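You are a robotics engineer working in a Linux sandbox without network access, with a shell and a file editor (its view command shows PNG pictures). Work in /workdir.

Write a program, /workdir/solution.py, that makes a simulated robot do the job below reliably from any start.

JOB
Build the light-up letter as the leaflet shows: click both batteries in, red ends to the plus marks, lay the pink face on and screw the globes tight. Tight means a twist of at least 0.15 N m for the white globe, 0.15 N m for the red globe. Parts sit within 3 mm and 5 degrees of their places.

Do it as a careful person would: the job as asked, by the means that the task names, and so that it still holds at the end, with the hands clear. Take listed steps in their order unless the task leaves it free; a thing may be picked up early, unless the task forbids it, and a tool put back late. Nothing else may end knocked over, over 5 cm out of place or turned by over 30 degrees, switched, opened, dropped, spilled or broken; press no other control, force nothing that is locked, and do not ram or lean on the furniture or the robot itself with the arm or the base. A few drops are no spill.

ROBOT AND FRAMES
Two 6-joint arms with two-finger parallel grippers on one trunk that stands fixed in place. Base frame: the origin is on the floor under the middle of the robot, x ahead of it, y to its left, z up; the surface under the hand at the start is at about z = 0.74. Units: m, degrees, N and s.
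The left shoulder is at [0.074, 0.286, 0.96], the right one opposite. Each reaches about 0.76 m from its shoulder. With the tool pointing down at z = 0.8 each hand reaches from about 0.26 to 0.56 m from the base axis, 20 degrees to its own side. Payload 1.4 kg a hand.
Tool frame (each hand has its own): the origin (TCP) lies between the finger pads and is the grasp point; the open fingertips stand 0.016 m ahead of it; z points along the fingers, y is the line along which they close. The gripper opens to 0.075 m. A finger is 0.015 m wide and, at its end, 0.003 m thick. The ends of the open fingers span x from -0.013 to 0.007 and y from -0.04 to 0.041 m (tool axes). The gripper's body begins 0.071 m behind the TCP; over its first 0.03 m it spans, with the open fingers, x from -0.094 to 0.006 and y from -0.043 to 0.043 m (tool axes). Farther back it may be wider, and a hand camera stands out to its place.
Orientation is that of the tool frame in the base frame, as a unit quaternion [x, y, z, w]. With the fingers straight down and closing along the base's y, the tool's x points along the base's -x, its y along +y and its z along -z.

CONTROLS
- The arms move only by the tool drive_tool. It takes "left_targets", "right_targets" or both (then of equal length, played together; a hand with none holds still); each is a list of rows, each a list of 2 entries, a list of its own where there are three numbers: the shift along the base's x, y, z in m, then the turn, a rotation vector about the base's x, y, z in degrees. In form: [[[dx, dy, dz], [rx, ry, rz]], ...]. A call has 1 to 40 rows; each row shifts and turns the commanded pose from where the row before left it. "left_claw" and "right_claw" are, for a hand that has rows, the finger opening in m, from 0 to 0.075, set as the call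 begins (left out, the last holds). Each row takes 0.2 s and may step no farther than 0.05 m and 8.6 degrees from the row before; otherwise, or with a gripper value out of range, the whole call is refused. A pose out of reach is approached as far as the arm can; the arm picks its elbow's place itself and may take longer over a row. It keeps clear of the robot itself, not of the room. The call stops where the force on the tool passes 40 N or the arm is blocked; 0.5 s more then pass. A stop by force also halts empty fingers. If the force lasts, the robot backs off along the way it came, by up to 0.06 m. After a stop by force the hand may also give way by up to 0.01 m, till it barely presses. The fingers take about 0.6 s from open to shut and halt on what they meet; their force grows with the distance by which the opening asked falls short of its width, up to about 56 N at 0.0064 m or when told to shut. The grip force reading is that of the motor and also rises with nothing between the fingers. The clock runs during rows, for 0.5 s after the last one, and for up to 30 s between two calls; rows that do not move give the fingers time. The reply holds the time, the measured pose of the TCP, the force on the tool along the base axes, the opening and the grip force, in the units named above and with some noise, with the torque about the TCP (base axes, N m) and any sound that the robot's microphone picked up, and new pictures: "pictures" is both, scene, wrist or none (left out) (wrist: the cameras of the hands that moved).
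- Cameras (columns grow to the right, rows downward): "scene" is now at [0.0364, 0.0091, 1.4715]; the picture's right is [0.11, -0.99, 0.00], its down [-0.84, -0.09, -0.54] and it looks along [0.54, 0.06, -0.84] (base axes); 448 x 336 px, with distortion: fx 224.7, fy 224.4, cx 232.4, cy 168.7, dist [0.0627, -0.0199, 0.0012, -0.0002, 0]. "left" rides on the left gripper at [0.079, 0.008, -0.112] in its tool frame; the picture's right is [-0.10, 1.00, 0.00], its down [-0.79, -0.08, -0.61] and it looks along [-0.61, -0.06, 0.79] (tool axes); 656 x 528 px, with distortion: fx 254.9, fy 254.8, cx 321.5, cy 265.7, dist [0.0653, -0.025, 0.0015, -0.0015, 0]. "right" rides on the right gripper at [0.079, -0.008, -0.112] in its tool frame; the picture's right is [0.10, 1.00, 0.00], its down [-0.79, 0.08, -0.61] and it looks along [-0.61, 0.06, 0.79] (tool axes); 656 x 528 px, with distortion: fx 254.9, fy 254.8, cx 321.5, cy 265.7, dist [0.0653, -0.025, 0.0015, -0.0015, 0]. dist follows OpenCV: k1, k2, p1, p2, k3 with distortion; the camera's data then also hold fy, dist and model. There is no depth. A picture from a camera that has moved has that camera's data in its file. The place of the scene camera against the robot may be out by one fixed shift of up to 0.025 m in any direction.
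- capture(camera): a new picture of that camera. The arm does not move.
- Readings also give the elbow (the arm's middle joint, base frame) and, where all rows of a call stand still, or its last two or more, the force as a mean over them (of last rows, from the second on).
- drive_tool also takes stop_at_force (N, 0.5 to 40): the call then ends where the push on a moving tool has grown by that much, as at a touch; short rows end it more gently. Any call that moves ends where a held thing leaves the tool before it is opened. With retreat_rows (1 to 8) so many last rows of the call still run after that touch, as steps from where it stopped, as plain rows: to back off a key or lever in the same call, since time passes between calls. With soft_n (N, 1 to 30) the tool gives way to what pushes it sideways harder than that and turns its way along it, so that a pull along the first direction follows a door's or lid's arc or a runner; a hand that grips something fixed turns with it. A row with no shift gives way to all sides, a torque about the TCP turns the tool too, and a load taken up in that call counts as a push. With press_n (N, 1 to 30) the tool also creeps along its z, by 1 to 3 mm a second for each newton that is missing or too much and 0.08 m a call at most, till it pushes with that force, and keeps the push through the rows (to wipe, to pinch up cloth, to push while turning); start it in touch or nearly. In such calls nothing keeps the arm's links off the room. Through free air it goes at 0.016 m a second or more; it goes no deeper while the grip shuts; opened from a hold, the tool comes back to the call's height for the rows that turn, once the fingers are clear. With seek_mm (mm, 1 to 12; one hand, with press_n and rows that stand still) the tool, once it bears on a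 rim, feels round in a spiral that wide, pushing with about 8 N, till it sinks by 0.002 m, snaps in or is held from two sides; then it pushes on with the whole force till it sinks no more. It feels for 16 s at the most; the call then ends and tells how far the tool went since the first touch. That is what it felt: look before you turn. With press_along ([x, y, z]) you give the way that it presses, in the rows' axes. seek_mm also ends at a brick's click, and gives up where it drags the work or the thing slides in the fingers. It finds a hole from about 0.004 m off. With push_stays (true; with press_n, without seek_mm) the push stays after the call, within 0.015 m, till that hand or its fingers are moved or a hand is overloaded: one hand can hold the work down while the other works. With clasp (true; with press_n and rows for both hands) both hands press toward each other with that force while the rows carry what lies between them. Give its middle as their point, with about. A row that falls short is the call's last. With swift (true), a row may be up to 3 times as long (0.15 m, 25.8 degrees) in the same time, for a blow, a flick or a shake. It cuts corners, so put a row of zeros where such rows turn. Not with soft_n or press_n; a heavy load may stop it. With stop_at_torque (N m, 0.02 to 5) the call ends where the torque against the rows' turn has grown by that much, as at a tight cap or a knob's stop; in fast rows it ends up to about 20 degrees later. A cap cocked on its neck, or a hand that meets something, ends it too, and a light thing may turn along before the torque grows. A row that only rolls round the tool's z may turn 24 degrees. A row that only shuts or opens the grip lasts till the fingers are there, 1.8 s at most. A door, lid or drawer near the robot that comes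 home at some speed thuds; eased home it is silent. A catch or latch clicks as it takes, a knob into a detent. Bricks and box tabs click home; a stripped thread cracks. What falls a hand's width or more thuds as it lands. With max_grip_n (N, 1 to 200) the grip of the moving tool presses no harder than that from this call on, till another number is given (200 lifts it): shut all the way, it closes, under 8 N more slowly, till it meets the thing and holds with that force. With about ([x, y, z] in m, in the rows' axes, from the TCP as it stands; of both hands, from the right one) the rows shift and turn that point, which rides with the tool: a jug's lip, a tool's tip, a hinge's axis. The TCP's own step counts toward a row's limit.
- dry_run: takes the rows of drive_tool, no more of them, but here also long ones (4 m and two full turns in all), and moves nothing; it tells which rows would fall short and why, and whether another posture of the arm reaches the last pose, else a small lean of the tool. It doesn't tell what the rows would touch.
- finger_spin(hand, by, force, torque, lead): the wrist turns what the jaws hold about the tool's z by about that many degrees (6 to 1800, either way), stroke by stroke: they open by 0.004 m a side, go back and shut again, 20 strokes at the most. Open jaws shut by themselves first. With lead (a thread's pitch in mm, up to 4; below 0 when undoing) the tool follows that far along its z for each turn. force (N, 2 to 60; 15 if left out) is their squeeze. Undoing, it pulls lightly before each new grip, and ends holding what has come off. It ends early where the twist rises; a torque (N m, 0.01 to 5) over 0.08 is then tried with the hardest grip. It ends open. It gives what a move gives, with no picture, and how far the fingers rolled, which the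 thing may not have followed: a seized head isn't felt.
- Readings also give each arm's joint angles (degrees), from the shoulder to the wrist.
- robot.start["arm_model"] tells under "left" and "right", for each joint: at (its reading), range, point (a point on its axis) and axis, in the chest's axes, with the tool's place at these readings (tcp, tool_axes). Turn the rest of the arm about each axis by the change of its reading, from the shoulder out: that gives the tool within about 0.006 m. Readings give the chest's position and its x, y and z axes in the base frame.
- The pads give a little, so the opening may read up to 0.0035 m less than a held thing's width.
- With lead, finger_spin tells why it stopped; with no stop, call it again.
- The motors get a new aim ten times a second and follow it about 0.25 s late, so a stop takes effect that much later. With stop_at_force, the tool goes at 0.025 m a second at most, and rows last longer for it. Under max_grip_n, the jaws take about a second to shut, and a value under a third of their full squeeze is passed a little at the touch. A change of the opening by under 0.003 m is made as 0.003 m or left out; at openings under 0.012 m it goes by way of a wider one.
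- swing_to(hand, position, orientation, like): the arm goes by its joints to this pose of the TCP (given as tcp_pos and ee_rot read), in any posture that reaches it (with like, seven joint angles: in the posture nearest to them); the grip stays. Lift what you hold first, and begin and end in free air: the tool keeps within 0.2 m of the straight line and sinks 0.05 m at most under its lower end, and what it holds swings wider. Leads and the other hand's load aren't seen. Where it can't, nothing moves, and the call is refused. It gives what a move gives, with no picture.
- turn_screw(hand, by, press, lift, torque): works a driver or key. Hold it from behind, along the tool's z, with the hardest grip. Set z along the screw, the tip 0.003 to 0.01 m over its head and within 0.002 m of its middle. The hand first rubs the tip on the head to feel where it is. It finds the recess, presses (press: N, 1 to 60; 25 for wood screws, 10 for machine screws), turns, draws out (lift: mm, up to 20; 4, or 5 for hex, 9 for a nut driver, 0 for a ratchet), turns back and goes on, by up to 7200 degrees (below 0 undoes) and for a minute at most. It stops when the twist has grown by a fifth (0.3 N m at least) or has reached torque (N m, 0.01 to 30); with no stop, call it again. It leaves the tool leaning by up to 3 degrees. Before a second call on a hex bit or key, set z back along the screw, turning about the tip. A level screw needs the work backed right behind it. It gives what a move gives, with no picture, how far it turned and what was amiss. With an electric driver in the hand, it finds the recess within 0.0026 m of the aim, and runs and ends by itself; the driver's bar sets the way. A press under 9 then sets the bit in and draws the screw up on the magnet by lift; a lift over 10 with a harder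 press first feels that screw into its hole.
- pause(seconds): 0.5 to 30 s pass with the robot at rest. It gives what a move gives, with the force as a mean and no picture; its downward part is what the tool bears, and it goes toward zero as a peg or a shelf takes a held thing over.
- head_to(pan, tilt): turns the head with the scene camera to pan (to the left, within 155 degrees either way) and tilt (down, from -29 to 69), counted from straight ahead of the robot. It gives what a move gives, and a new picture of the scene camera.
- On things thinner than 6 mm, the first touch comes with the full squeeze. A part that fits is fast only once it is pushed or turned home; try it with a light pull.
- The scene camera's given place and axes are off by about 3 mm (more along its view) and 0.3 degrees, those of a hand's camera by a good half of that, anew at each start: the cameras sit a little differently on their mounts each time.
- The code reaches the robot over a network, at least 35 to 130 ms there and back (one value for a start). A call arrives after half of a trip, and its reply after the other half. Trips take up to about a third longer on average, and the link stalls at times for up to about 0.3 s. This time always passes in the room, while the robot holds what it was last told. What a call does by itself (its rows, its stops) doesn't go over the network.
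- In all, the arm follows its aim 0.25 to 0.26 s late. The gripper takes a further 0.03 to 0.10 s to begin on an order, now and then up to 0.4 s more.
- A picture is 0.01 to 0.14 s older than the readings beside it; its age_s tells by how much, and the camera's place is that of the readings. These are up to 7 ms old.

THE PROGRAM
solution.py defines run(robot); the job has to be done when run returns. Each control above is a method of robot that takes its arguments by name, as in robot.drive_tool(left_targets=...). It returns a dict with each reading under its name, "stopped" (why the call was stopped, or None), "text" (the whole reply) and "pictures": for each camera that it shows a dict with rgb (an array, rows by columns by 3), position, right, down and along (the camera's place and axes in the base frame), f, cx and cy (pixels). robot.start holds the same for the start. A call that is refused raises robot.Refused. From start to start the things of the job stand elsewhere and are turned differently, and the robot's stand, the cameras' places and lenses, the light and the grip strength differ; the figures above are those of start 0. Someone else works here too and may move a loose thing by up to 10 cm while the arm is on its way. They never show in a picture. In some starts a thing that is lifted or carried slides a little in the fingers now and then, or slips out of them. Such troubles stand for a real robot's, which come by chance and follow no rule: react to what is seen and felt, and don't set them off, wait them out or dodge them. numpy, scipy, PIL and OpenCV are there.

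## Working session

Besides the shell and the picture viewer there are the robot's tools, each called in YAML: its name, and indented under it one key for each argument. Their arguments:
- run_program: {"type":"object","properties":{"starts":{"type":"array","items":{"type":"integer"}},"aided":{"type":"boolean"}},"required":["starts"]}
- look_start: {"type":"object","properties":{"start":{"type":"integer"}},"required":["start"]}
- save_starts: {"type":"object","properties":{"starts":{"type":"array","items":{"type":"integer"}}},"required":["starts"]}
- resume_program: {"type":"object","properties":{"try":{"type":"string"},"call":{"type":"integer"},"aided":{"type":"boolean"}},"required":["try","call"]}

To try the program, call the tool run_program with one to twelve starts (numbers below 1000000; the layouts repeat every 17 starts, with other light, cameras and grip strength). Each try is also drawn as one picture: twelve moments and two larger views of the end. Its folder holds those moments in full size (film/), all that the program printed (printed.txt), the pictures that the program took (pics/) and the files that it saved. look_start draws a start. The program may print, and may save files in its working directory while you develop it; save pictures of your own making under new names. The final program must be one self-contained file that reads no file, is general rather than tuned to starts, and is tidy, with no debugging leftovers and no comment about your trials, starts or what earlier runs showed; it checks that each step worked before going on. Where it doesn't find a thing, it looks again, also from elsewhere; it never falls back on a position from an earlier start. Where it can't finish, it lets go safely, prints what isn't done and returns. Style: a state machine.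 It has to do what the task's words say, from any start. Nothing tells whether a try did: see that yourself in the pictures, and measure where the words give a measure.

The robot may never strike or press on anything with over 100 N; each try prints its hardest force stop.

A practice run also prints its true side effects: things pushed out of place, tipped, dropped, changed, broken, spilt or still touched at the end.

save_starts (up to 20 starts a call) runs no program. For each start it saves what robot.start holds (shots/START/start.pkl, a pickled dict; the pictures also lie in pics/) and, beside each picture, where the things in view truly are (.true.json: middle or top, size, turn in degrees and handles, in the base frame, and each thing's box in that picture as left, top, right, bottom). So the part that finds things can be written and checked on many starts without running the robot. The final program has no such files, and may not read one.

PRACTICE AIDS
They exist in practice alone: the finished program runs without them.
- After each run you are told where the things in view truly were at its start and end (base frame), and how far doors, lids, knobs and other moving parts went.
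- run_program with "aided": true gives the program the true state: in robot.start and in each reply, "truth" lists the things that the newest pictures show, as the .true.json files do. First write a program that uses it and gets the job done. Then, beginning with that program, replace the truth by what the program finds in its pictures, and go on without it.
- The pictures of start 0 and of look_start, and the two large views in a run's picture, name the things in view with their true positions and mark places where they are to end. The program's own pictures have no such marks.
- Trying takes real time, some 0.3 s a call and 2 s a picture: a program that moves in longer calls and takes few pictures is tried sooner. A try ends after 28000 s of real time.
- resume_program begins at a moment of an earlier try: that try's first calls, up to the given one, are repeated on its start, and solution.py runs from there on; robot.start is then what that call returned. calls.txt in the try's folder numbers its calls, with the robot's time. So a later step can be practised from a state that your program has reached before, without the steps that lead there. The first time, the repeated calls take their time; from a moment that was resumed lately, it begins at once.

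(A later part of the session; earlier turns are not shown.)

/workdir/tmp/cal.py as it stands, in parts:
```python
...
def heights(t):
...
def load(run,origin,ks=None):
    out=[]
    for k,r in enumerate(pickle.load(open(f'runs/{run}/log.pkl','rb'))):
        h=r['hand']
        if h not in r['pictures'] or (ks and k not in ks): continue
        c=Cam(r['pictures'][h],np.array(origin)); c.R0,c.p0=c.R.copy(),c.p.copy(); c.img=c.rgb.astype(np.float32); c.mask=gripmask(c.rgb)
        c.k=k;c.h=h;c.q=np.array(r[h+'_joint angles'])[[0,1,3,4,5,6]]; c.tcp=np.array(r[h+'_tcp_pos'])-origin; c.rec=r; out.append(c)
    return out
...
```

```bash
mkdir -p /workdir/src; cd /workdir; df -h . | tail -1; cat > src/a_geometry.py <<'E'
"""Builds the light-up letter: batteries, face, white globes, red globes.

Everything is planned in the kit frame: its origin lies on the work board under
the middle of the J's bend, x runs along the stem and z points up.  Poses are
4 x 4 matrices, lengths metres and angles radians unless said otherwise.
"""
import cv2
import numpy as np
from scipy.ndimage import gaussian_filter1d
from scipy.spatial.transform import Rotation

# ---------------------------------------------------------------- the kit

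BOARD = (-0.0977, 0.2011, 0.3797)          # near edge, far edge, half width
BOARD_THICK = 0.009
OUTER, INNER = 0.0791, 0.0248              # radii of the J's bend
STEM_END, HOOK_END = 0.1821, 0.0220
WALL, RIM = 0.0037, 0.0252
FACE_THICK = 0.008
POSTS = np.array([[0.160, -0.052], [0.080, -0.052], [0.0, -0.052], [-0.052, 0.0], [0.0, 0.052]])
POST_COLOURS = ("white", "red", "white", "red", "white")    # as on the leaflet
THREAD_RADIUS, THREAD_TOP, POST_TOP = 0.0047, 0.043, 0.049
HOLE_RADIUS = 0.00527
HOLDERS = np.array([[0.120, -0.052], [0.040, -0.052]])
BED, PLUS_OFFSET = 0.0073, 0.011
CELL_RADIUS, CELL_HALF, CELL_BAND = 0.0071, 0.0245, 0.009   # CELL_BAND: where red begins
GLOBE_RADIUS, GLOBE_HEIGHT = 0.01675, 0.021                 # height of its middle over its foot

# Outline of one finger (tool axes, y counted outward from the pad).
FINGER = np.array([[-45.79, 2.13, -29.72], [-17.64, 0.22, 1.28], [-4.95, 0.27, 15.63],
                   [5.57, 0.40, 15.92], [5.96, 2.85, 15.22], [6.17, 7.51, -11.99],
                   [6.01, 23.58, -49.97], [3.87, 25.14, -68.28]]) / 1000
FINGER_TIP = 0.016

UP = np.array([0.0, 0.0, 1.0])
DEG = np.pi / 180


# ---------------------------------------------------------------- geometry

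def rot(vector):
    return cv2.Rodrigues(np.array(vector, float))[0]


def rotvec(matrix):
    return cv2.Rodrigues(np.ascontiguousarray(matrix[:3, :3]))[0].ravel()


def unit(vector):
    return vector / np.maximum(np.linalg.norm(vector, axis=-1, keepdims=True), 1e-12)


def wrap(angle):
    return (angle + np.pi) % (2 * np.pi) - np.pi


def pose_of(place=(0, 0, 0), axes=None):
    pose = np.eye(4)
    pose[:3, 3] = place
    if axes is not None:
        pose[:3, :3] = axes
    return pose


def inverse(pose):
    return pose_of(-pose[:3, :3].T @ pose[:3, 3], pose[:3, :3].T)


def apply(pose, points):
    return np.asarray(points) @ pose[:3, :3].T + pose[:3, 3]


def moved(pose, step):
    """Shifts a pose by step[:3] and turns it about its own origin by step[3:]."""
    return pose_of(pose[:3, 3] + step[:3], rot(step[3:]) @ pose[:3, :3])


def gap(first, second):
    """The step that takes the first pose to the second."""
    return np.r_[second[:3, 3] - first[:3, 3], rotvec(second[:3, :3] @ first[:3, :3].T)]


def raised(pose, height):
    return pose_of(pose[:3, 3] + UP * height, pose[:3, :3])


def spun(pose, middle, angle):
    """Turns a pose about the upright line through a point."""
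    turn = rot(UP * angle)
    return pose_of(middle + turn @ (pose[:3, 3] - middle), turn @ pose[:3, :3])


def heading(pose):
    return np.arctan2(pose[1, 0], pose[0, 0])


def tool_axes(bearing, lean):
    """Fingers down, leaning forward along a bearing, closing level and across it."""
    return rot(UP * bearing) @ rot([0, -lean, 0]) @ np.diag([-1.0, 1.0, -1.0])


def spread(shift, turn):
    """Information matrix of a pose known to within these sigmas."""
    return np.diag(1 / np.r_[np.broadcast_to(shift, 3), np.broadcast_to(turn, 3)] ** 2)


E
cat > src/b_models.py <<'E'
# ---------------------------------------------------------------- edge models
# An edge model is an array of rows: point, tangent, colour.  Seen from the
# camera, the picture's share of that colour rises to the left of the tangent.

BRIGHT, DARK = (0.33, 0.33, 0.33), (-0.33, -0.33, -0.33)
BLUISH, PALE, BROWN = (0, 0, 1), (-0.3, 0, 1), (0.6, 0, -0.8)
PINK, GREENISH = (0, -0.5, 1), (0, 0.6, 0.4)
RED, BLUE = (0.6, -1, 0.2), (-0.7, 0, 0.7)


def line(first, second, count, margin=0.06):
    first, second = np.array(first, float), np.array(second, float)
    share = np.linspace(margin, 1 - margin, count)[:, None]
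    return np.c_[first + (second - first) * share, np.tile(unit(second - first), (count, 1))]


def arc(middle, radius, begin, end, count, axes=((1, 0, 0), (0, 1, 0))):
    angle = (begin + (end - begin) * (np.arange(count) + 0.5) / count) * DEG
    cos, sin = np.cos(angle)[:, None], np.sin(angle)[:, None]
    first, second = np.array(axes, float)
    return np.c_[middle + radius * (cos * first + sin * second),
                 np.sign(end - begin) * (cos * second - sin * first)]


def letter(height, inset=0.0):
    """The outline of the J, counterclockwise."""
    out, inn, stem, hook = OUTER - inset, INNER + inset, STEM_END - inset, HOOK_END - inset
    middle = UP * height
    parts = [line([0, -out, 0], [stem, -out, 0], 45, 0.015), line([stem, -out, 0], [stem, -inn, 0], 12),
             line([stem, -inn, 0], [0, -inn, 0], 45, 0.015), arc(0, inn, -90, -270, 22),
             line([0, inn, 0], [hook, inn, 0], 5), line([hook, inn, 0], [hook, out, 0], 12),
             line([hook, out, 0], [0, out, 0], 5), arc(0, out, 90, 270, 60)]
    return np.vstack(parts) + np.r_[middle, 0, 0, 0]


def tinted(curve, colour, keep=slice(None)):
    return np.c_[curve, np.tile(colour, (len(curve), 1))][keep]


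def facing(curve, eye):
    """How squarely the upright wall under a curve faces the eye."""
    return (np.cross(curve[:, 3:], UP) * unit(eye - curve[:, :3])).sum(1)


def rod_sides(first, second, radius, eye, count):
    """The two lines that bound a cylinder as seen from the eye."""
    along = unit(second - first)
    toward = eye - first - along * ((eye - first) @ along)
    share = radius / max(np.linalg.norm(toward), 1.01 * radius)
    front = unit(toward) * radius * share
    side = np.cross(along, unit(toward)) * radius * np.sqrt(1 - share ** 2)
    return np.vstack([line(first + front + side, second + front + side, count, 0.1),
                      line(second + front - side, first + front - side, count, 0.1)])


def board_edges(eye):
    near, far, half = BOARD
    corners = [[near, -half, 0], [far, -half, 0], [far, half, 0], [near, half, 0]]
    rim = np.vstack([line(corners[k], corners[(k + 1) % 4], (16, 40)[k % 2]) for k in range(4)])
    return tinted(rim, BROWN, facing(rim, eye) < -0.05)


def foot_edges(eye):
    """Where the shell meets the board, except behind the chocks."""
    foot = letter(0)
    x, y = foot[:, 0], foot[:, 1]
    chock = ((y < -0.07) & (x > 0.026) & (x < 0.146)) | (x < -0.069) | (y > 0.072)
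    chock |= ((x > 0.091) & (y > -0.03)) | (x > 0.181)
    return tinted(foot, PALE, (facing(foot, eye) > 0.25) & ~chock)


def plus_outline(middle, arm=0.006, half=0.0018):
    parts = []
    for quarter in range(4):
        turn = rot(UP * quarter * np.pi / 2)
        a, b, c, d = middle + np.array([[half, -half, 0], [arm, -half, 0],
                                        [arm, half, 0], [half, half, 0]]) @ turn.T
        parts += [line(a, b, 2, 0.35), line(b, c, 1, 0.5), line(c, d, 2, 0.35)]
    return np.vstack(parts)


def open_shell_edges(eye, empty_holders):
    rim, lip = letter(RIM), letter(RIM, WALL)
    parts = [tinted(rim, BLUISH, np.abs(facing(rim, eye)) > 0.08),
             tinted(lip, DARK, facing(lip, eye) < -0.2)]
    for (x, y), plus in empty_holders:
        bed = np.vstack([line([x - 0.012, y - 0.0067, BED], [x + 0.012, y - 0.0067, BED], 8),
                         line([x + 0.012, y + 0.0067, BED], [x - 0.012, y + 0.0067, BED], 8)])
        parts.append(tinted(bed, DARK, facing(bed, eye) < 0.05))
        if plus:
            parts.append(tinted(plus_outline([x + plus * PLUS_OFFSET, y, BED]), RED))
    return np.vstack(parts)


def face_edges(eye, holes=True):
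    """The face in its own frame, whose origin is on its underside."""
    top, bottom = letter(FACE_THICK), letter(0)
    front = facing(top, eye)
    parts = [tinted(top, BLUISH, front < 0), tinted(top, GREENISH, front > 0.3)]
    if holes:
        parts.append(tinted(bottom, PINK, front > 0.3))
        parts += [tinted(arc([x, y, FACE_THICK], HOLE_RADIUS, 360, 0, 12), GREENISH) for x, y in POSTS]
    return np.vstack(parts)


def globe_edges(eye, colour):
    """The outline of a globe in a frame at its middle."""
    share = GLOBE_RADIUS / max(np.linalg.norm(eye), 1.01 * GLOBE_RADIUS)
    toward = unit(eye)
    across = unit(np.cross([0.01, 0.02, 1], toward))
    ring = arc(toward * GLOBE_RADIUS * share, GLOBE_RADIUS * np.sqrt(1 - share ** 2), 0, 360, 60,
               (across, np.cross(toward, across)))
    return tinted(ring, colour)


def cell_edges(eye):
    """A battery in a frame at its middle, with x toward its red end."""
    blue_end, band, red_end = (np.array([x, 0, 0]) for x in (-CELL_HALF, CELL_BAND, CELL_HALF))
    toward = unit(eye * [0, 1, 1])
    axes = (toward, np.cross([1, 0, 0], toward))
    parts = [tinted(rod_sides(blue_end, band, CELL_RADIUS, eye, 14), BLUE),
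             tinted(rod_sides(band, red_end, CELL_RADIUS, eye, 7), RED),
             tinted(arc(band, CELL_RADIUS, -65, 65, 12, axes), (0.7, 0, -0.7))]
    for end, colour in ((blue_end, BLUE), (red_end, RED)):
        sign = np.sign(end[0])
        hidden = sign * (eye[0] - end[0]) < 0
        middle = 0 if hidden else 180
        sweep = 65 * (-sign if hidden else sign)
        if hidden or colour is BLUE:
            parts.append(tinted(arc(end, CELL_RADIUS, middle - sweep, middle + sweep, 10, axes), colour))
    return np.vstack(parts)


def finger_outline(width, side):
    return FINGER * [1, side, 1] + [0, side * width / 2, 0]


def finger_edges(width):
    parts = []
    for side in (-1, 1):
        corners = finger_outline(width, side)
        for k, count in enumerate((6, 6, 3, 1, 6, 10, 5)):
            ends = corners[k:k + 2][::-side]
            parts.append(line(ends[0], ends[1], count, 0.15 if count > 1 else 0.5))
    return tinted(np.vstack(parts), DARK)


E
cat > src/c_view.py <<'E'
# ---------------------------------------------------------------- pictures

class Match:
    """The result of fitting a model to a picture."""

    def __init__(self, pose, information, inliers, sought):
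        self.pose, self.information, self.inliers = pose, information, inliers
        self.share = inliers / max(sought, 1)

    def holds(self, inliers, share):
        return self.inliers >= inliers and self.share >= share


class View:
    """A picture, the pose of its camera and a mask of what the hand hides."""

    def __init__(self, picture):
        self.image = np.asarray(picture["rgb"], np.float32)
        axes = np.column_stack([picture["right"], picture["down"], picture["along"]])
        self.pose = pose_of(picture["position"], Rotation.from_matrix(axes).as_matrix())
        self.focal = np.array([picture["f"], picture.get("fy", picture["f"])])
        self.centre = np.array([picture["cx"], picture["cy"]])
        self.lens = np.array(picture.get("dist", np.zeros(5)), float)
        self.hidden = np.zeros(self.image.shape[:2], np.uint8)

    @property
    def eye(self):
        return self.pose[:3, 3]

    def project(self, points):
        local = (np.asarray(points) - self.eye) @ self.pose[:3, :3]
        depth = np.maximum(local[..., 2], 1e-3)
        x, y = local[..., 0] / depth, local[..., 1] / depth
        r2 = np.minimum(x * x + y * y, 3.0)
        k1, k2, p1, p2, k3 = self.lens
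        gain = 1 + r2 * (k1 + r2 * (k2 + r2 * k3))
        flat = np.stack([x * gain + 2 * p1 * x * y + p2 * (r2 + 2 * x * x),
                         y * gain + p1 * (r2 + 2 * y * y) + 2 * p2 * x * y], -1)
        flat[local[..., 2] < 0.01] = 20
        return np.clip(flat, -20, 20) * self.focal + self.centre

    def hide(self, points, margin=4):
        """Masks the convex hull of these points."""
        ahead = (points - self.eye) @ self.pose[:3, 2] > 0.012
        if ahead.sum() >= 3:
            hull = cv2.convexHull(np.round(self.project(points[ahead])).astype(np.int32))
            cv2.fillConvexPoly(self.hidden, hull, 1)
            cv2.polylines(self.hidden, [hull], True, 1, 2 * margin + 1)

    def hide_hand(self, tool, width):
        for side in (-1, 1):
            outline = finger_outline(width, side)
            root = [[-0.09, side * width / 2, -0.07], [0.006, side * width / 2, -0.068]]
            self.hide(apply(tool, np.vstack([outline, root])))
        body = [[x, y, z] for x in (-0.09, 0.008) for y in (-0.052, 0.052) for z in (-0.066, -0.13)]
        self.hide(apply(tool, body))

    def sample(self, chart, points):
        """A chart's values at these points (rows by columns), and which of them are in sight."""
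        pixels = self.project(points).astype(np.float32)
        seen = cv2.remap(self.hidden, pixels, None, cv2.INTER_NEAREST, borderValue=1) == 0
        return cv2.remap(chart, pixels, None, cv2.INTER_LINEAR), seen

    def find_edges(self, points, tangents, colours, reach):
        """Looks across each edge for the nearest strong rise of its colour."""
        pixels = self.project(points)
        along = unit(self.project(points + tangents * 2e-4) - pixels)
        normal = np.c_[along[:, 1], -along[:, 0]]
        steps = np.arange(-reach - 3, reach + 3.01, 0.5)
        track = (pixels[:, None] + normal[:, None] * steps[:, None]).astype(np.float32)
        beside = along[:, None].astype(np.float32)
        profile = sum(cv2.remap(self.image, track + k * beside, None, cv2.INTER_CUBIC,
                                borderMode=cv2.BORDER_REPLICATE) for k in (-1, 0, 1)) / 3
        slope = 2 * gaussian_filter1d((profile * colours[:, None]).sum(2), 1.2, axis=1, order=1)
        blocked = cv2.remap(self.hidden, track, None, cv2.INTER_NEAREST, borderValue=1) > 0
        peak = np.zeros_like(blocked)
        peak[:, 6:-6] = (slope[:, 6:-6] >= slope[:, 5:-7]) & (slope[:, 6:-6] > slope[:, 7:-5])
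        score = slope * np.exp(-0.5 * (steps / reach) ** 2) * (peak & ~blocked)
        rows, best = np.arange(len(points)), np.clip(score.argmax(1), 1, len(steps) - 2)
        before, top, after = (slope[rows, best + k] for k in (-1, 0, 1))
        offset = steps[best] + 0.25 * (before - after) / np.minimum(before - 2 * top + after, -1e-6)
        seen = ~blocked[:, len(steps) // 2]
        return pixels + normal * offset[:, None], normal, seen & (score[rows, best] > 3), seen

    def fit(self, model, pose, prior, reach, blur=1.2):
        """Slides a rigid model onto the picture's edges, from coarse to fine.

        model(pose) gives the edges in its own frame; prior is the information
        on the first pose; blur is the error allowed for in each edge, in pixels.
        """
        first, information, inliers, sought = pose, prior, 0, 0
        for span in [r for r in (24, 16, 10, 6, 4) if r <= reach] + [3, 2]:
            edges = model(pose)
            if len(edges) == 0:
                return Match(first, prior, 0, 0)
            hits, normal, found, seen = self.find_edges(
                apply(pose, edges[:, :3]), edges[:, 3:6] @ pose[:3, :3].T, edges[:, 6:], span)
            local, hits, normal = edges[found, :3], hits[found], normal[found]
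            for scale in np.maximum(span * np.array([0.5, 0.3, 0.2, 0.15, 0.12]), 0.5):
                points = apply(pose, local)
                pixels = self.project(points)
                miss = ((pixels - hits) * normal).sum(1)
                push = np.stack([((self.project(points + 1e-5 * axis) - pixels) * normal).sum(1)
                                 for axis in np.eye(3)], 1) / 1e-5
                slope = np.c_[push, np.cross(points - pose[:3, 3], push)]
                weight = 1 / (1 + (miss / scale) ** 2) / blur ** 2
                information = slope.T @ (slope * weight[:, None]) + prior
                pull = slope.T @ (weight * miss) + prior @ gap(first, pose)
                pose = moved(pose, -np.linalg.solve(information, pull))
            inliers, sought = int((np.abs(miss) < 1).sum()), int(seen.sum())
        return Match(pose, information, inliers, sought)


E
cat > src/d_arm.py <<'E'
# ---------------------------------------------------------------- arms

JOINTS = [0, 1, 3, 4, 5, 6]                                   # the third reading is a dummy
FRICTION = np.array([0.28, 0.52, 0.52, 0.50, 0.20, 0.30]) * DEG    # a moving joint's lag
PLAY = np.array([0.12, 0.06, 0.06, 0.12, 0.20, 0.20]) * DEG
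LINK_MASSES = np.array([0, 1.0, 1.0, 0.4, 0.3, 0.8])
GIVE = np.array([0, 0.08, 0.08, 0.28, 0.30, 0.05]) * DEG      # of the gears, for each N m


class Arm:
    """Kinematics of one arm, and a Kalman filter for what its readings miss.

    The state is the kit's place and heading, the joints' zero errors, their
    give under gravity and their play of the moment.
    """

    def __init__(self, start, side):
        model, chest = start["arm_model"][side], np.array(start["chest position"])
        self.side = side
        self.zero = np.array(model["at"])[JOINTS] * DEG
        self.limits = np.array(model["range"], float)[JOINTS] * DEG
        self.limits[2, 0] = 20 * DEG                          # short of a straight elbow
        self.pivots = np.array(model["point"])[JOINTS] + chest
        self.axes = unit(np.array(model["axis"], float)[JOINTS])
        axes = Rotation.from_matrix(np.transpose(model["tool_axes"])).as_matrix()
        self.rest = pose_of(model["tcp"] + chest, axes)
        self.state = np.r_[np.zeros(10), GIVE, np.zeros(6)]
        self.covariance = np.diag(np.r_[0.03, 0.03, 0.004, 3 * DEG, np.array([1, 1, 1, 2, 2, 3]) * DEG,
                                        0.6 * GIVE + 1e-6, PLAY] ** 2)
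        self.joints = self.zero
        self.read(start)
        self.aim = self.joints                                # the joints last commanded
        self.mount = inverse(self.chain(self.joints)[0]) @ View(start["pictures"][side]).pose
        self.load = None

    def chain(self, joints):
        """The tool's pose in the base frame, its Jacobian and the joints' places."""
        turn, shift, pivots, axes = np.eye(3), np.zeros(3), [], []
        for pivot, axis, angle in zip(self.pivots, self.axes, joints - self.zero):
            pivots.append(turn @ pivot + shift)
            axes.append(turn @ axis)
            step = rot(axes[-1] * angle)
            turn, shift = step @ turn, step @ (shift - pivots[-1]) + pivots[-1]
        pose, pivots, axes = pose_of(shift, turn) @ self.rest, np.array(pivots), np.array(axes)
        return pose, np.vstack([np.cross(axes, pose[:3, 3] - pivots).T, axes.T]), pivots

    def read(self, reply):
        """Takes in a reply; the finer reading of the TCP sharpens the joints' readings."""
        joints = np.array(reply[self.side + "_joint angles"])[JOINTS] * DEG
        pose, jacobian, _ = self.chain(joints)
        slope = jacobian[:3] / 1e-4
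        miss = (reply[self.side + "_tcp_pos"] - pose[:3, 3]) / 1e-4
        joints = joints + np.linalg.solve(slope.T @ slope + np.eye(6) / 5e-4 ** 2, slope.T @ miss)
        keep = np.r_[np.ones(16), np.exp(-np.abs(joints - self.joints) / (4 * DEG))]
        self.state = self.state * keep
        self.covariance = self.covariance * np.outer(keep, keep)
        self.covariance[16:, 16:] += np.diag((1 - keep[16:] ** 2) * PLAY ** 2)
        self.joints, self.width = joints, reply[self.side + "_width"]
        self.grip = reply[self.side + "_gripper_force"]
        self.force = np.array(reply.get(self.side + "_mean force", reply[self.side + "_wrist_force"]))
        self.moment = np.array(reply[self.side + "_moment"])

    def weight(self, joints):
        """The torque of gravity on each joint."""
        pose, jacobian, pivots = self.chain(joints)
        middles = (pivots + np.vstack([pivots[1:], pose[:3, 3]])) / 2
        mass = np.cumsum(LINK_MASSES[::-1])[::-1]
        moment = np.cumsum((LINK_MASSES[:, None] * middles)[::-1], 0)[::-1] - mass[:, None] * pivots
        return (np.cross(moment, -9.81 * UP) * jacobian[3:].T).sum(1)

    def error(self, joints):
        return self.state[4:10] + self.state[10:16] * self.weight(joints) + self.state[16:]

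    @property
    def kit(self):
        return pose_of(self.state[:3], rot(UP * self.state[3]))

    def tool(self, joints=None):
        """Where the tool truly is, in the kit frame."""
        joints = self.joints if joints is None else joints
        return inverse(self.kit) @ self.chain(joints + self.error(joints))[0]

    def solve(self, target, seed=None):
        """The readings at which the tool truly has this pose, or None if out of reach."""
        goal, scale = self.kit @ target, np.array([1, 1, 1, 0.3, 0.3, 0.3])
        joints = np.array(self.joints if seed is None else seed)
        for _ in range(40):
            pose, jacobian, _ = self.chain(joints)
            miss, slope = gap(pose, goal) * scale, jacobian * scale[:, None]
            if np.linalg.norm(miss) < 2e-5:
                joints = joints - self.error(joints)
                inside = np.minimum(joints - self.limits[:, 0], self.limits[:, 1] - joints)
                return joints if inside.min() > 2 * DEG else None
            step = np.linalg.solve(slope.T @ slope + 1e-5 * np.eye(6), slope.T @ miss)
            joints = joints + step * min(1, 0.4 / np.abs(step).max())
            joints = np.clip(joints, self.limits[:, 0], self.limits[:, 1])
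        return None

    def camera_slope(self):
        """How the camera's pose in the kit frame depends on the state."""
        pose, jacobian, _ = self.chain(self.joints + self.error(self.joints))
        eye, back = apply(pose, self.mount[:3, 3]), self.kit[:3, :3].T
        shift = jacobian[:3] + np.cross(jacobian[3:].T, eye - pose[:3, 3]).T
        by_joint = np.vstack([back @ shift, back @ jacobian[3:]])
        by_kit = np.zeros((6, 4))
        by_kit[:3, :3] = -back
        by_kit[:, 3] = -np.r_[np.cross(UP, apply(inverse(self.kit), eye)), UP]
        return np.c_[by_kit, by_joint, by_joint * self.weight(self.joints), by_joint]

    def camera_doubt(self):
        slope = self.camera_slope()
        return slope @ self.covariance @ slope.T + np.diag([2e-4] * 3 + [5e-4] * 3) ** 2

    def learn(self, camera, information):
        """Takes in the camera pose that a fit reached from this arm's own estimate."""
        slope, doubt = self.camera_slope(), self.camera_doubt()
        gain = self.covariance @ slope.T @ np.linalg.inv(doubt)
        for _ in range(3):
            miss = gap(self.tool() @ self.mount, camera)
            self.state = self.state + gain @ miss * (1 if _ == 0 or np.abs(miss).max() > 1e-3 else 0)
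        self.covariance = self.covariance - gain @ (doubt - np.linalg.inv(information)) @ gain.T


E
```

```text
/dev/vda        252G  1.5G   80G   2% /
```

```bash
cd /workdir; python3 - <<'E'
s=open('src/d_arm.py').read()
s=s.replace('''        for _ in range(3):
            miss = gap(self.tool() @ self.mount, camera)
            self.state = self.state + gain @ miss * (1 if _ == 0 or np.abs(miss).max() > 1e-3 else 0)
''','''        for _ in range(2):
            self.state = self.state + gain @ gap(self.tool() @ self.mount, camera)
''')
open('src/d_arm.py','w').write(s)
E
cat > src/e_search.py <<'E'
# ---------------------------------------------------------------- searching

TABLE_HEIGHT = 0.74


def ramp(values, low, high):
    return np.clip((values - low) / (high - low), 0, 1)


def colour_charts(image):
    """How much each pixel looks like the board, or is white, red, blue or pink."""
    red, green, blue = np.moveaxis(cv2.GaussianBlur(image, (0, 0), 0.7) + 6, 2, 0)
    lit = ramp(np.maximum(red, blue), 30, 55)
    warmth = (red - blue) / (red + blue)
    return {"board": lit * ramp(warmth, 0.20, 0.30) * ramp(green / red, 0.50, 0.60) * ramp(green / blue, 1.1, 1.3),
            "white": ramp(blue, 50, 80) * ramp(warmth, 0.32, 0.22) * ramp(red / green, 0.85, 0.92)
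            * ramp(green / blue, 0.92, 0.98),
            "red": lit * ramp(green / red, 0.55, 0.42) * ramp(blue / red, 0.60, 0.48),
            "blue": lit * ramp(blue / red, 1.25, 1.6),
            "pink": lit * ramp(blue / green, 0.93, 1.05) * ramp(red / green, 1.03, 1.10)}


def seek(view, chart, height, middle, span, cell, draw, size, headings):
    """Lays a chart flat at a height and slides a signed stencil over it.

    draw(paint) paints the stencil by calls of paint(outline, weight).  Gives
    the score and the best heading for each place, and the places themselves.
    """
    radius = int(size / cell)
    ticks = [m + cell * np.arange(-int(s / cell) - radius, int(s / cell) + radius + 1)
             for m, s in zip(middle, np.broadcast_to(span, 2))]
    grid = np.stack(np.meshgrid(*ticks, [height], indexing="ij"), -1)[:, :, 0]
    values, seen = view.sample(chart, grid)
    flat = ((2 * values - 1) * seen).astype(np.float32)
    scores = []
    for angle in headings:
        stencil = np.zeros((2 * radius + 1, 2 * radius + 1), np.float32)

        def paint(outline, weight):
            corners = (np.asarray(outline)[:, :2] @ rot(UP * angle)[:2, :2].T) / cell + radius
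            cv2.fillPoly(stencil, [np.round(corners[:, ::-1] * 8).astype(np.int32)], weight, shift=3)

        draw(paint)
        for part in (stencil > 0, stencil < 0):
            stencil[part] /= 2 * np.abs(stencil[part]).sum()
        scores.append(cv2.matchTemplate(flat, stencil, cv2.TM_CCORR))
    scores = np.array(scores)
    return scores.max(0), np.asarray(headings)[scores.argmax(0)], grid[radius:-radius, radius:-radius]


def best_poses(result, least, count=1, apart=0.02):
    """The highest peaks of a search, as level poses."""
    scores, headings, places = result
    scores, found = scores.copy(), []
    while len(found) < count and scores.max() > least:
        peak = np.unravel_index(scores.argmax(), scores.shape)
        found.append(pose_of(places[peak], rot(UP * headings[peak])))
        scores[np.linalg.norm(places - places[peak], axis=2) < apart] = -1
    return found


def box(x0, x1, y0, y1):
    return np.array([[x0, y0], [x1, y0], [x1, y1], [x0, y1]])


def seek_kit(view, height, middle, span, headings):
    """The brown board with the shell on it."""
    near, far, half = BOARD
    lift = (view.eye[2] - height) / (view.eye[2] - height - RIM / 2)
    shell = (letter(0)[:, :2] * lift + (1 - lift) * (view.eye[:2] - middle))

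    def draw(paint):
        paint(box(near - 0.03, far + 0.015, -half - 0.03, half + 0.03), -1)
        paint(box(near, far, -half, half), 1)
        paint(letter(0, -0.03), 4)
        paint(shell, -4)

    return seek(view, colour_charts(view.image)["board"], height, middle, span, 0.005, draw, 0.48, headings)


E
cat > tmp/build.py <<'E'
import glob,sys
def source(upto='z'):
    return ''.join(open(f).read() for f in sorted(glob.glob('/workdir/src/*.py')) if f.split('/')[-1][0]<=upto)
if __name__=='__main__':
    s=source()
    for f in sys.argv[1:]: s+='\n'+open(f).read()
    open('/workdir/solution.py','w').write(s.rstrip()+'\n')
    compile(s,'solution.py','exec')
E
cat > tmp/t3.py <<'E'
import sys,pickle,time,json; sys.path.insert(0,'tmp')
from build import source
exec(source()); np.set_printoptions(precision=4,suppress=True,linewidth=200)
for s in range(17):
    d=pickle.load(open(f'shots/{s}/start.pkl','rb'))
    tr=[t for c in('scene','left','right') for t in json.load(open(f'shots/{s}/pics/000_{c}.true.json'))['things'] if 'shell' in t['name']][0]['centre']
    o=np.array([tr[0]-.0515,tr[1],.749])
    t0=time.time(); v=View(d['pictures']['scene']); r=seek_kit(v,.749,np.array([.42,0]),(.25,.35),np.arange(-40,41,4)*DEG); K=best_poses(r,0)[0]
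    print(s,'scene %.2f'%r[0].max(),((K[:3,3]-o)*1e3).round(),round(heading(K)/DEG),'%.1fs'%(time.time()-t0),end=' ')
    for h in('left','right'):
        a=Arm(d,h); v=View(d['pictures'][h]); v.pose=a.mount; anchor=pose_of(v.eye); E=finger_edges(a.width); E[:,:3]-=v.eye
        m=v.fit(lambda p:E,anchor,spread(.003,.002),10,.5); M=anchor@inverse(m.pose)@a.mount
        print(h,(gap(a.mount,M)[:3]*1e3).round(1),m.inliers,round(m.share,2),end=' ')
    print()
E
python3 tmp/t3.py
```

```text
0 scene 0.50 [ 5. -5.  0.] 0 0.1s left [-3.8 -0.8  2.4] 69 0.93 right [-0.  -0.8 -1. ] 69 0.93 
1 scene 0.55 [15. -5.  0.] 0 0.1s left [-1.5  0.2  3.1] 68 0.92 right [-2.2  1.1  1.2] 68 0.92 
2 scene 0.60 [ 5. 15.  0.] 0 0.1s left [-2.   0.7 -1.1] 69 0.93 right [-1.4  0.6 -0.2] 70 0.95 
3 scene 0.56 [  5. -10.   0.] 0 0.1s left [ 0.3 -0.6 -1. ] 69 0.93 right [ 0.3  1.6 -1.3] 70 0.95 
4 scene 0.50 [5. 5. 0.] 0 0.1s left [ 1.5  0.5 -0.6] 68 0.92 right [ 2.4 -0.2 -1.7] 69 0.93 
5 scene 0.56 [10. 10.  0.] 0 0.1s left [-0.6  0.1 -0.2] 69 0.93 right [ 1.4  1.2 -1.1] 70 0.95 
6 scene 0.63 [-10.  -5.   0.] 0 0.1s left [-0.1  0.5  1.6] 70 0.95 right [ 0.   0.5 -1.9] 70 0.95 
7 scene 0.53 [ 1. -5.  0.] 0 0.1s left [0.7 1.6 1.1] 69 0.93 right [-0.6  0.6 -0.9] 69 0.93 
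8 scene 0.40 [10.  0.  0.] 0 0.1s left [ 2.5  0.8 -2. ] 70 0.95 right [ 0.2  0.1 -4.1] 70 0.95 
9 scene 0.57 [ 10. -15.   0.] 0 0.1s left [-2.5 -1.8  1.2] 69 0.93 right [ 1.9  1.5 -1.6] 70 0.95 
10 scene 0.61 [ 0. 15.  0.] 0 0.1s left [ 4.9  2.3 -2.8] 69 0.93 right [ 2.4 -0.7 -1.6] 70 0.95 
11 scene 0.66 [-5.  5.  0.] 0 0.1s left [-2.2 -1.2  1. ] 70 0.95 right [ 2.9 -0.8 -2.2] 69 0.93 
12 scene 0.47 [-10.  -5.   0.] 0 0.1s left [-0.2  0.9 -0.9] 69 0.93 right [-0.1  0.3 -3.3] 71 0.96 
13 scene 0.54 [15. 10.  0.] 0 0.1s left [-3.3  0.  -0.9] 70 0.95 right [-1.1 -1.1  1.9] 70 0.95 
14 scene 0.72 [ 5. -5.  0.] 0 0.1s left [ 0.5 -0.7 -0.3] 69 0.93 right [-0.1  0.9 -0.7] 69 0.93 
15 scene 0.42 [-10.  -5.   0.] 0 0.1s left [2.9 0.1 2.4] 70 0.95 right [ 0.8  0.3 -1.3] 69 0.93 
16 scene 0.63 [-10.   0.   0.] 0 0.1s left [ 0.5 -0.9  2. ] 69 0.93 right [-0.8 -0.   1.2] 68 0.92 
```

```bash
cd /workdir; cat > src/f_rig.py <<'E'
# ---------------------------------------------------------------- moving

class Setback(Exception):
    """A step did not work out."""


class Rig:
    """The robot, driven in joint space through its Cartesian rows."""

    def __init__(self, robot):
        self.robot, self.reply = robot, robot.start
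        self.arms = {side: Arm(robot.start, side) for side in ("left", "right")}

    def take(self, reply):
        self.reply = reply
        for arm in self.arms.values():
            arm.read(reply)
        return reply

    def play(self, arm, track, width=None, look=False, **options):
        """Commands these joint angles, one to a row.  Gives the reason of a stop, if any."""
        rows, pose = [], arm.chain(arm.aim)[0]
        for joints in track:
            following = arm.chain(joints)[0]
            step, pose = gap(pose, following), following
            parts = int(max(np.linalg.norm(step[:3]) / 0.045, np.linalg.norm(step[3:]) / (8 * DEG))) + 1
            rows += [[(step[:3] / parts).tolist(), (step[3:] / parts / DEG).tolist()]] * parts
        if width is not None:
            options[arm.side + "_claw"] = float(width)
        for begin in range(0, len(rows), 40):
            options[arm.side + "_targets"] = rows[begin:begin + 40]
            if look and begin + 40 >= len(rows):
                options["pictures"] = "wrist"
            if self.take(self.robot.drive_tool(**options))["stopped"]:
                arm.aim = arm.joints
                return self.reply["stopped"]
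        arm.aim = np.array(track[-1])
        return None

    def track(self, arm, targets, pace=0.03, turn=7 * DEG):
        """The joint angles along straight lines from the last aim through these poses."""
        joints, pose, track = arm.aim, arm.tool(arm.aim), []
        for target in targets:
            step = gap(pose, target)
            count = int(max(np.linalg.norm(step[:3]) / pace, np.linalg.norm(step[3:]) / turn)) + 1
            leg, last = [], joints
            for k in range(1, count + 1):
                leg.append(arm.solve(moved(pose, step * k / count), last))
                last = last if leg[-1] is None else leg[-1]
            if leg[-1] is None:
                raise Setback("a pose is out of reach")
            track += [angles for angles in leg if angles is not None]
            joints, pose = leg[-1], target
        return track

    def move(self, arm, *targets, width=None, pace=0.03, look=False, **options):
        stop = self.play(arm, self.track(arm, targets, pace), width, look, **options)
        if stop:
            raise Setback("the arm was stopped: " + str(stop))

    @staticmethod
    def wiggle(joints, size=1.0, count=8):
        """A dying swing of every joint, which leaves it in the middle of its friction."""
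        sway = FRICTION * np.array([2.6, 1.9, -1.9, 1.9, 3.0, 3.0]) * size
        return [joints + sway * (-1) ** k * (1 - k / count) for k in range(count + 1)]

    def settle(self, arm, *targets, within=0.0012, tries=3, width=None, pace=0.03, look=False):
        """Moves through free air to a pose, and closely."""
        for attempt in range(tries):
            track = self.track(arm, targets if attempt == 0 else targets[-1:], pace)
            stop = self.play(arm, track + self.wiggle(track[-1]), width, look and attempt == tries - 1)
            if stop:
                raise Setback("the arm was stopped: " + str(stop))
            arm.aim = arm.aim + 0.7 * (arm.joints - arm.aim)
            if np.linalg.norm(gap(arm.tool(), targets[-1])[:3]) < within:
                break


E
cat > src/g_bench.py <<'E'
# ---------------------------------------------------------------- the bench

class Relief:
    """A height map of the kit in millimetre cells, to tell what hides what."""

    CORNER = np.array([-0.25, -0.55])

    def __init__(self):
        self.heights = np.full((600, 1100), -BOARD_THICK, np.float32)

    def fill(self, outline, height):
        cells = np.round((np.asarray(outline)[:, 1::-1] - self.CORNER[::-1]) * 8000).astype(np.int32)
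        cv2.fillPoly(self.heights, [cells], float(height), shift=3)

    def disc(self, middle, radius, height):
        self.fill(arc([middle[0], middle[1], 0], radius, 0, 360, 20), height)

    def at(self, points):
        cells = np.round((points[..., :2] - self.CORNER) * 1000).astype(int)
        return self.heights[np.clip(cells[..., 0], 0, 599), np.clip(cells[..., 1], 0, 1099)]

    def shows(self, points, eye):
        rays = points[:, None] + unit(eye - points)[:, None] * np.arange(0.004, 0.11, 0.0012)[:, None]
        return ~(self.at(rays) > rays[..., 2] + 0.0004).any(1)


class Part:
    """A loose thing: its kind, its pose in the kit frame, and its seat once it is built in."""

    def __init__(self, kind, pose):
        self.kind, self.pose, self.seat = kind, pose, None
        self.in_hand = None                                   # its pose in the tool frame

    def hulls(self):
        """Convex pieces that cover it, in its own frame."""
        if self.kind == "face":
            ring = letter(0)[:, :3]
            stem, near = ring[:, 1] < 0, ring[:, 0] < 0.001
            pieces = (stem & ~near, stem & near, ~stem & near, ~stem & (ring[:, 0] > -0.005))
            return [np.vstack([ring[piece], ring[piece] + UP * FACE_THICK]) for piece in pieces]
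        if self.kind == "cell":
            axes = ((0, 1, 0), (0, 0, 1))
            return [np.vstack([arc([x, 0, 0], CELL_RADIUS, 0, 360, 10, axes)[:, :3] for x in (-CELL_HALF, CELL_HALF)])]
        rings = [arc(UP * np.sin(a) * GLOBE_RADIUS, np.cos(a) * GLOBE_RADIUS, 0, 360, 14)[:, :3]
                 for a in np.arange(-75, 76, 25) * DEG]
        return [np.vstack(rings + [arc(-UP * GLOBE_HEIGHT, 0.008, 0, 360, 8)[:, :3]])]

    def edges(self, eye):
        if self.kind == "face":
            return face_edges(eye)
        if self.kind == "cell":
            return cell_edges(eye)
        return globe_edges(eye, RED if self.kind == "red" else PALE)


class Bench(Rig):
    """The robot together with what it knows of the kit."""

    def __init__(self, robot):
        super().__init__(robot)
        self.parts, self.plus_ends = [], [0, 0]

    def seated(self, kind):
        return [part for part in self.parts if part.kind == kind and part.seat is not None]

    def relief(self, without=None):
        relief = Relief()
        relief.fill(box(BOARD[0], BOARD[1], -BOARD[2], BOARD[2]), 0)
        relief.fill(letter(0), RIM)
        relief.fill(letter(0, WALL), 0.003)
        for post in POSTS:
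            relief.disc(post, 0.008, RIM)
        lying = [part for part in self.parts if part is not without and part.in_hand is None]
        for part in lying:
            if part.kind == "face":
                relief.fill(apply(part.pose, letter(0)[:, :3]), part.pose[2, 3] + FACE_THICK)
        for post in POSTS:
            relief.disc(post, THREAD_RADIUS, THREAD_TOP)
            relief.disc(post, 0.0025, POST_TOP)
        for part in lying:
            if part.kind == "cell":
                outline = np.c_[box(-CELL_HALF, CELL_HALF, -CELL_RADIUS, CELL_RADIUS), np.zeros(4)]
                relief.fill(apply(part.pose, outline), part.pose[2, 3] + 0.8 * CELL_RADIUS)
            elif part.kind != "face":
                for radius, height in ((1.0, 0.2), (0.85, 0.7), (0.55, 1.0)):
                    relief.disc(part.pose[:2, 3], radius * GLOBE_RADIUS, part.pose[2, 3] + height * GLOBE_RADIUS)
        return relief

    def fixed_edges(self, eye, relief):
        """The edges in sight of the board and of the letter as it now stands."""
        parts = [board_edges(eye), foot_edges(eye)]
        if self.seated("face"):
            lid = self.seated("face")[0].pose
            edges = face_edges(apply(inverse(lid), eye), holes=False)
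            parts.append(np.c_[apply(lid, edges[:, :3]), edges[:, 3:]])
        else:
            full = [part.seat for part in self.seated("cell")]
            empty = [(HOLDERS[k], self.plus_ends[k]) for k in range(2) if k not in full]
            parts.append(open_shell_edges(eye, empty))
        edges = np.vstack(parts)
        return edges[relief.shows(edges[:, :3], eye)]

    def picture(self, arm):
        """The hand camera's view from where the arm stands, placed by the arm's readings."""
        if arm.side not in self.reply.get("pictures", {}):
            reply = self.robot.capture(camera=arm.side)
            self.reply = dict(self.reply, pictures=reply["pictures"])
        view = View(self.reply["pictures"][arm.side])
        view.pose = arm.tool() @ arm.mount
        view.hide_hand(arm.tool(), arm.width)
        return view

    def calibrate_mount(self, arm):
        """Finds how the camera truly sits on the hand, from the outline of the fingers."""
        view = View(self.reply["pictures"][arm.side])
        view.pose, anchor = arm.mount, pose_of(arm.mount[:3, 3])
        edges = finger_edges(arm.width) - np.r_[view.eye, np.zeros(6)]
        match = view.fit(lambda pose: edges, anchor, spread(0.003, 0.002), 10, 0.5)
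        if match.holds(45, 0.65):
            arm.mount = anchor @ inverse(match.pose) @ arm.mount
        return match.holds(45, 0.65)

    def register(self, view, doubt):
        """Fits the camera's pose to the kit's fixed edges."""
        anchor, relief = pose_of(view.eye), self.relief()

        def model(pose):
            eye = apply(anchor @ inverse(pose), view.eye)
            return self.fixed_edges(eye, relief) - np.r_[view.eye, np.zeros(6)]

        sigma = np.sqrt(np.diag(doubt))
        pixels = view.focal[0] * (sigma[:3].max() / view.eye[2] + sigma[3:].max())
        match = view.fit(model, anchor, np.linalg.inv(doubt), max(6, 2.5 * pixels), 1.5)
        match.pose = anchor @ inverse(match.pose) @ view.pose
        return match

    def look(self, arm):
        """Takes a picture and corrects the arm's idea of where it is."""
        view = self.picture(arm)
        hand = view.hidden.copy()
        if arm.load:
            for hull in arm.load.hulls():
                view.hide(apply(arm.tool() @ arm.load.in_hand, hull), 5)
        match = self.register(view, arm.camera_doubt())
        view.placed = match.holds(60, 0.6)
        if view.placed:
            arm.learn(match.pose, match.information)
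            view.pose = arm.tool() @ arm.mount
        view.hidden = hand
        return view

    def fit_part(self, view, part, pose, prior, reach=10):
        relief = self.relief(without=part)

        def model(pose):
            edges = part.edges(apply(inverse(pose), view.eye))
            return edges[relief.shows(apply(pose, edges[:, :3]), view.eye)]

        return view.fit(model, pose, prior, reach, 0.7)


E
cat > tmp/dev.py <<'E'
import pickle as _pickle, time as _time
np.set_printoptions(precision=4,suppress=True,linewidth=200)
LOG=[]
def mm(v): return np.round(np.asarray(v)*1e3,1)
def dg(v): return np.round(np.asarray(v)/DEG,1)
def show(g): return '%s mm %s deg'%(mm(g[:3]),dg(g[3:]))
class Rec:
    def __init__(s,robot): s._r=robot; s.start=robot.start; s.Refused=robot.Refused; s.n=0; LOG.append(('start',{},s._slim(robot.start)))
    def _slim(s,r):
        d=dict(r); d['pictures']={c:dict(p,rgb=cv2.imencode('.png',np.asarray(p['rgb']),[cv2.IMWRITE_PNG_COMPRESSION,1])[1]) for c,p in (r.get('pictures') or {}).items()}; return d
    def __getattr__(s,name):
        def f(**kw):
            r=getattr(s._r,name)(**kw); s.n+=1; LOG.append((name,kw,s._slim(r)))
            extra=[l for l in r['text'].split('\n') if not l.startswith(('time_s','left_','right_','chest','head pan','left joints','right joints','pictures'))]
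            if extra or r.get('stopped'): print('   [call %d t=%s]'%(s.n,r.get('time_s')),r.get('stopped'),extra)
            return r
        return f
def dump(): _pickle.dump(LOG,open('log.pkl','wb'))
_register=Bench.register
def _reg(s,view,doubt):
    m=_register(s,view,doubt); print('   look call',s.robot.n,'inliers',m.inliers,'share %.2f'%m.share,show(gap(view.pose,m.pose))); return m
Bench.register=_reg
def start_up(robot,sides=('right','left')):
    b=Bench(Rec(robot))
    for a in b.arms.values(): b.calibrate_mount(a)
    v=View(robot.start['pictures']['scene']); K=best_poses(seek_kit(v,.749,np.array([.42,0]),(.25,.35),np.arange(-40,41,4)*DEG),0)[0]
    for a in b.arms.values(): a.state[:4]=np.r_[K[:3,3],heading(K)]
    b.plus_ends=[1,1]
    b.parts=[Part('face',pose_of([0,.255,.010]))]+[Part('cell',pose_of([-.033,y,.011])) for y in(-.165,-.22)]+[Part(k,pose_of([x,y,.021])) for k,x,y in(('white',.067,-.165),('white',.067,-.235),('white',.137,-.27),('red',.067,-.305),('red',.137,-.2))]
    for a in b.arms.values(): park(b,a)
    for side in sides[::-1]:
        a=b.arms[side]; sg=1 if side=='right' else -1
        for p,be,le in(([0.02,-.08*sg,.2],10,15),([0.03,-.03*sg,.13],60,25),([0.05,-.05*sg,.11],0,25)):
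            b.settle(a,pose_of(p,tool_axes(be*sg*DEG,le*DEG)),tries=1,look=True); b.look(a)
        print(side,a.state[:4],dg(a.state[4:10]))
        if side!=sides[0]: park(b,a)
    return b
def park(b,a):
    sg=1 if a.side=='left' else -1
    t=a.tool(); b.move(a,raised(t,max(0,.16-t[2,3])),inverse(a.kit)@pose_of([.33,.42*sg,.97],tool_axes(0,10*DEG)))
def run(robot):
    try: main(robot)
    finally: dump()
E
cat > tmp/x1.py <<'E'
def main(robot):
    b=start_up(robot,('right',)); a=b.arms['right']
    for lean,be in((30,0),(10,80)):
        T=pose_of([-0.02,-0.115,0.04],tool_axes(be*DEG,lean*DEG))
        if be: T[:2,3]=[0.01,-0.3]
        b.settle(a,raised(T,.05),T,width=0,look=True,tries=2); b.look(a)
        def rep(tag):
            Jm=a.chain(a.joints)[1]; tq=Jm.T@np.r_[a.force,a.moment]
            print('#',tag,'tip',mm(apply(a.tool(),[0,0,.016])),'F',a.force,'M',a.moment,'dq',np.round((a.aim-a.joints)/DEG,2),'tq',tq.round(2))
        for d in([0,0,-.02],[0,0,-.03],[0,0,-.04],[0,0,-.05],[0,0,-.06],[0,.008,-.06],[0,-.008,-.06],[.008,0,-.06],[-.008,0,-.06],[0,0,-.04],[0,0,0]):
            tr=b.track(a,[moved(T,np.r_[d,0,0,0])],.005); st=b.play(a,tr+[tr[-1]]*3); rep(str(d))
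            if st: break
        b.settle(a,T); rep('free')
        q=a.aim.copy()
        r=b.take(b.robot.drive_tool(right_targets=[[[0,0,0],[0,0,0]]]*20,press_n=12,press_along=[0,0,-1])); rep('press_n')
        r=b.take(b.robot.pause(seconds=1)); rep('pause')
        b.play(a,b.track(a,[raised(T,.06)])); b.play(a,b.wiggle(a.aim)); rep('after lift')
        a.aim=a.joints
        b.settle(a,T); rep('free')
        r=b.take(b.robot.drive_tool(right_targets=[[[0,0,-.005],[0,0,0]]]*14,stop_at_force=8)); rep('stop_at')
        r=b.take(b.robot.pause(seconds=1)); rep('pause'); a.aim=a.joints
        b.play(a,b.track(a,[raised(T,.06)])); b.play(a,b.wiggle(a.aim)); rep('after lift'); a.aim=a.joints
E
python3 tmp/build.py tmp/dev.py tmp/x1.py
```

```text
(no output)
```

run_program:
  starts: [11]
  aided: true

```text
start 11: the program ran to its end; ended at 99 s after 51 calls; force stops 1, the hardest at 44 N; side effects: none; picture: runs/006_start11/film.png
truly, at the start (base frame, m): marquee letter face middle [0.346, 0.265, 0.763], turned 0.0 degrees; battery middle [0.262, -0.155, 0.76], turned 0.0 degrees; battery middle [0.262, -0.21, 0.76], turned 0.0 degrees; white globe middle [0.362, -0.155, 0.768], turned -90.0 degrees; red globe middle [0.362, -0.295, 0.768], turned -90.0 degrees; white globe middle [0.362, -0.225, 0.768], turned -90.0 degrees; red globe middle [0.432, -0.19, 0.768], turned -90.0 degrees; white globe middle [0.432, -0.26, 0.768], turned -90.0 degrees; marquee letter shell middle [0.346, 0.01, 0.773], turned 0.0 degrees; marquee letter work board middle [0.347, 0.01, 0.75], turned -90.0 degrees; marquee letter leaflet middle [0.679, 0.08, 0.873], turned -80.0 degrees
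truly, at the end (base frame, m): marquee letter face middle [0.346, 0.265, 0.763], turned 0.0 degrees; battery middle [0.262, -0.155, 0.76], turned 0.0 degrees; battery middle [0.262, -0.21, 0.76], turned 0.0 degrees; white globe middle [0.362, -0.155, 0.768], turned -90.0 degrees; red globe middle [0.362, -0.295, 0.768], turned -90.0 degrees; white globe middle [0.362, -0.225, 0.768], turned -90.0 degrees; red globe middle [0.432, -0.19, 0.768], turned -90.0 degrees; white globe middle [0.432, -0.26, 0.768], turned -90.0 degrees; marquee letter shell middle [0.346, 0.01, 0.773], turned 0.0 degrees; marquee letter work board middle [0.347, 0.01, 0.75], turned -90.0 degrees; lanyard peg middle [0.33, 0.727, 0.772], turned -90.0 degrees; lanyard peg middle [0.38, 0.727, 0.772], turned -90.0 degrees; drying block middle [0.355, 0.752, 0.748], turned -90.0 degrees
4 -297.1    0.9] F [-0.9  0.4  1.7] M [-0.01  0.09  0.  ] dq [0. 0. 0. 0. 0. 0.] tq [ 0.11 -0.12  0.22  0.31 -0.05  0.05]
   [call 40 t=74.2] None ['stops so far: 1, the hardest at 44 N']
   [call 41 t=76.8] None ['stops so far: 1, the hardest at 44 N']
   [call 42 t=79.4] None ['stops so far: 1, the hardest at 44 N']
# free tip [  10.9 -297.7   23.6] F [-0.2 -0.1 -0.1] M [0.02 0.03 0.03] dq [-0.02 -0.01 -0.05  0.11 -0.07 -0.01] tq [ 0.01  0.09  0.13  0.08 -0.01 -0.02]
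   [call 43 t=84.0] None ['stops so far: 1, the hardest at 44 N']
# press_n tip [  12.  -297.4   -1.2] F [-2.1   0.16 11.18] M [ 0.02 -0.02  0.06] dq [-0.11 -5.22 -1.56  7.   -0.17 -0.41] tq [ 0.12 -2.15 -0.75  0.51  0.15  0.03]
   [call 44 t=85.7] None ['stops so far: 1, the hardest at 44 N']
# pause tip [  12.1 -297.4   -1.2] F [-3.92  0.09 16.04] M [ 0.1  -0.03  0.02] dq [-0.11 -5.22 -1.55  7.   -0.17 -0.41] tq [ 0.08 -2.92 -0.68  0.95  0.16  0.15]
   [call 45 t=86.9] None ['stops so far: 1, the hardest at 44 N']
   [call 46 t=89.3] None ['stops so far: 1, the hardest at 44 N']
# after lift tip [  10.9 -297.    47.3] F [0.4 0.1 0.1] M [0.01 0.01 0.02] dq [ 0.01 -5.45 -4.26  9.67  0.08  0.26] tq [ 0.04 -0.07 -0.18 -0.09 -0.02 -0.03]
   [call 47 t=91.9] None ['stops so far: 1, the hardest at 44 N']
# free tip [   9.5 -297.6   24.5] F [-0.4 -0.2  0.1] M [0.02 0.01 0.  ] dq [ 0.01  0.08 -0.08  0.01 -0.01 -0.01] tq [-0.05  0.06  0.17  0.11  0.01  0.02]
   [call 48 t=94.1] stopped in row 8 (right hand): the force on the tool changed by as much as was asked; the commanded pose now lies on the row's line, as far along as the tool got ['stops so far: 1, the hardest at 44 N', "stopped in row 8 (right hand): the force on the tool changed by as much as was asked; the commanded pose now lies on the row's line, as far along as the tool got"]
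# stop_at tip [  10.5 -297.5   -0.4] F [ 0.1  0.3 -0.3] M [0.01 0.04 0.03] dq [ 0.01 -5.28 -1.37  6.5  -0.01 -0.01] tq [ 0.1   0.08  0.02  0.   -0.07 -0.03]
   [call 49 t=95.7] None ['stops so far: 1, the hardest at 44 N']
# pause tip [  10.6 -297.9   -0.7] F [0.32 0.42 0.79] M [-0.01  0.02 -0.01] dq [ 0.1  -5.27 -1.47  6.69 -0.01  0.09] tq [ 0.09 -0.23 -0.26 -0.07 -0.04  0.  ]
   [call 50 t=97.0] None ['stops so far: 1, the hardest at 44 N']
   [call 51 t=99.4] None ['stops so far: 1, the hardest at 44 N']
# after lift tip [   9.5 -297.3   83.9] F [-1.  -1.   0.3] M [0.02 0.   0.04] dq [-0.06  0.14 -0.23  0.01 -0.04  0.15] tq [-0.2   0.05  0.35  0.27  0.13 -0.  ]
```

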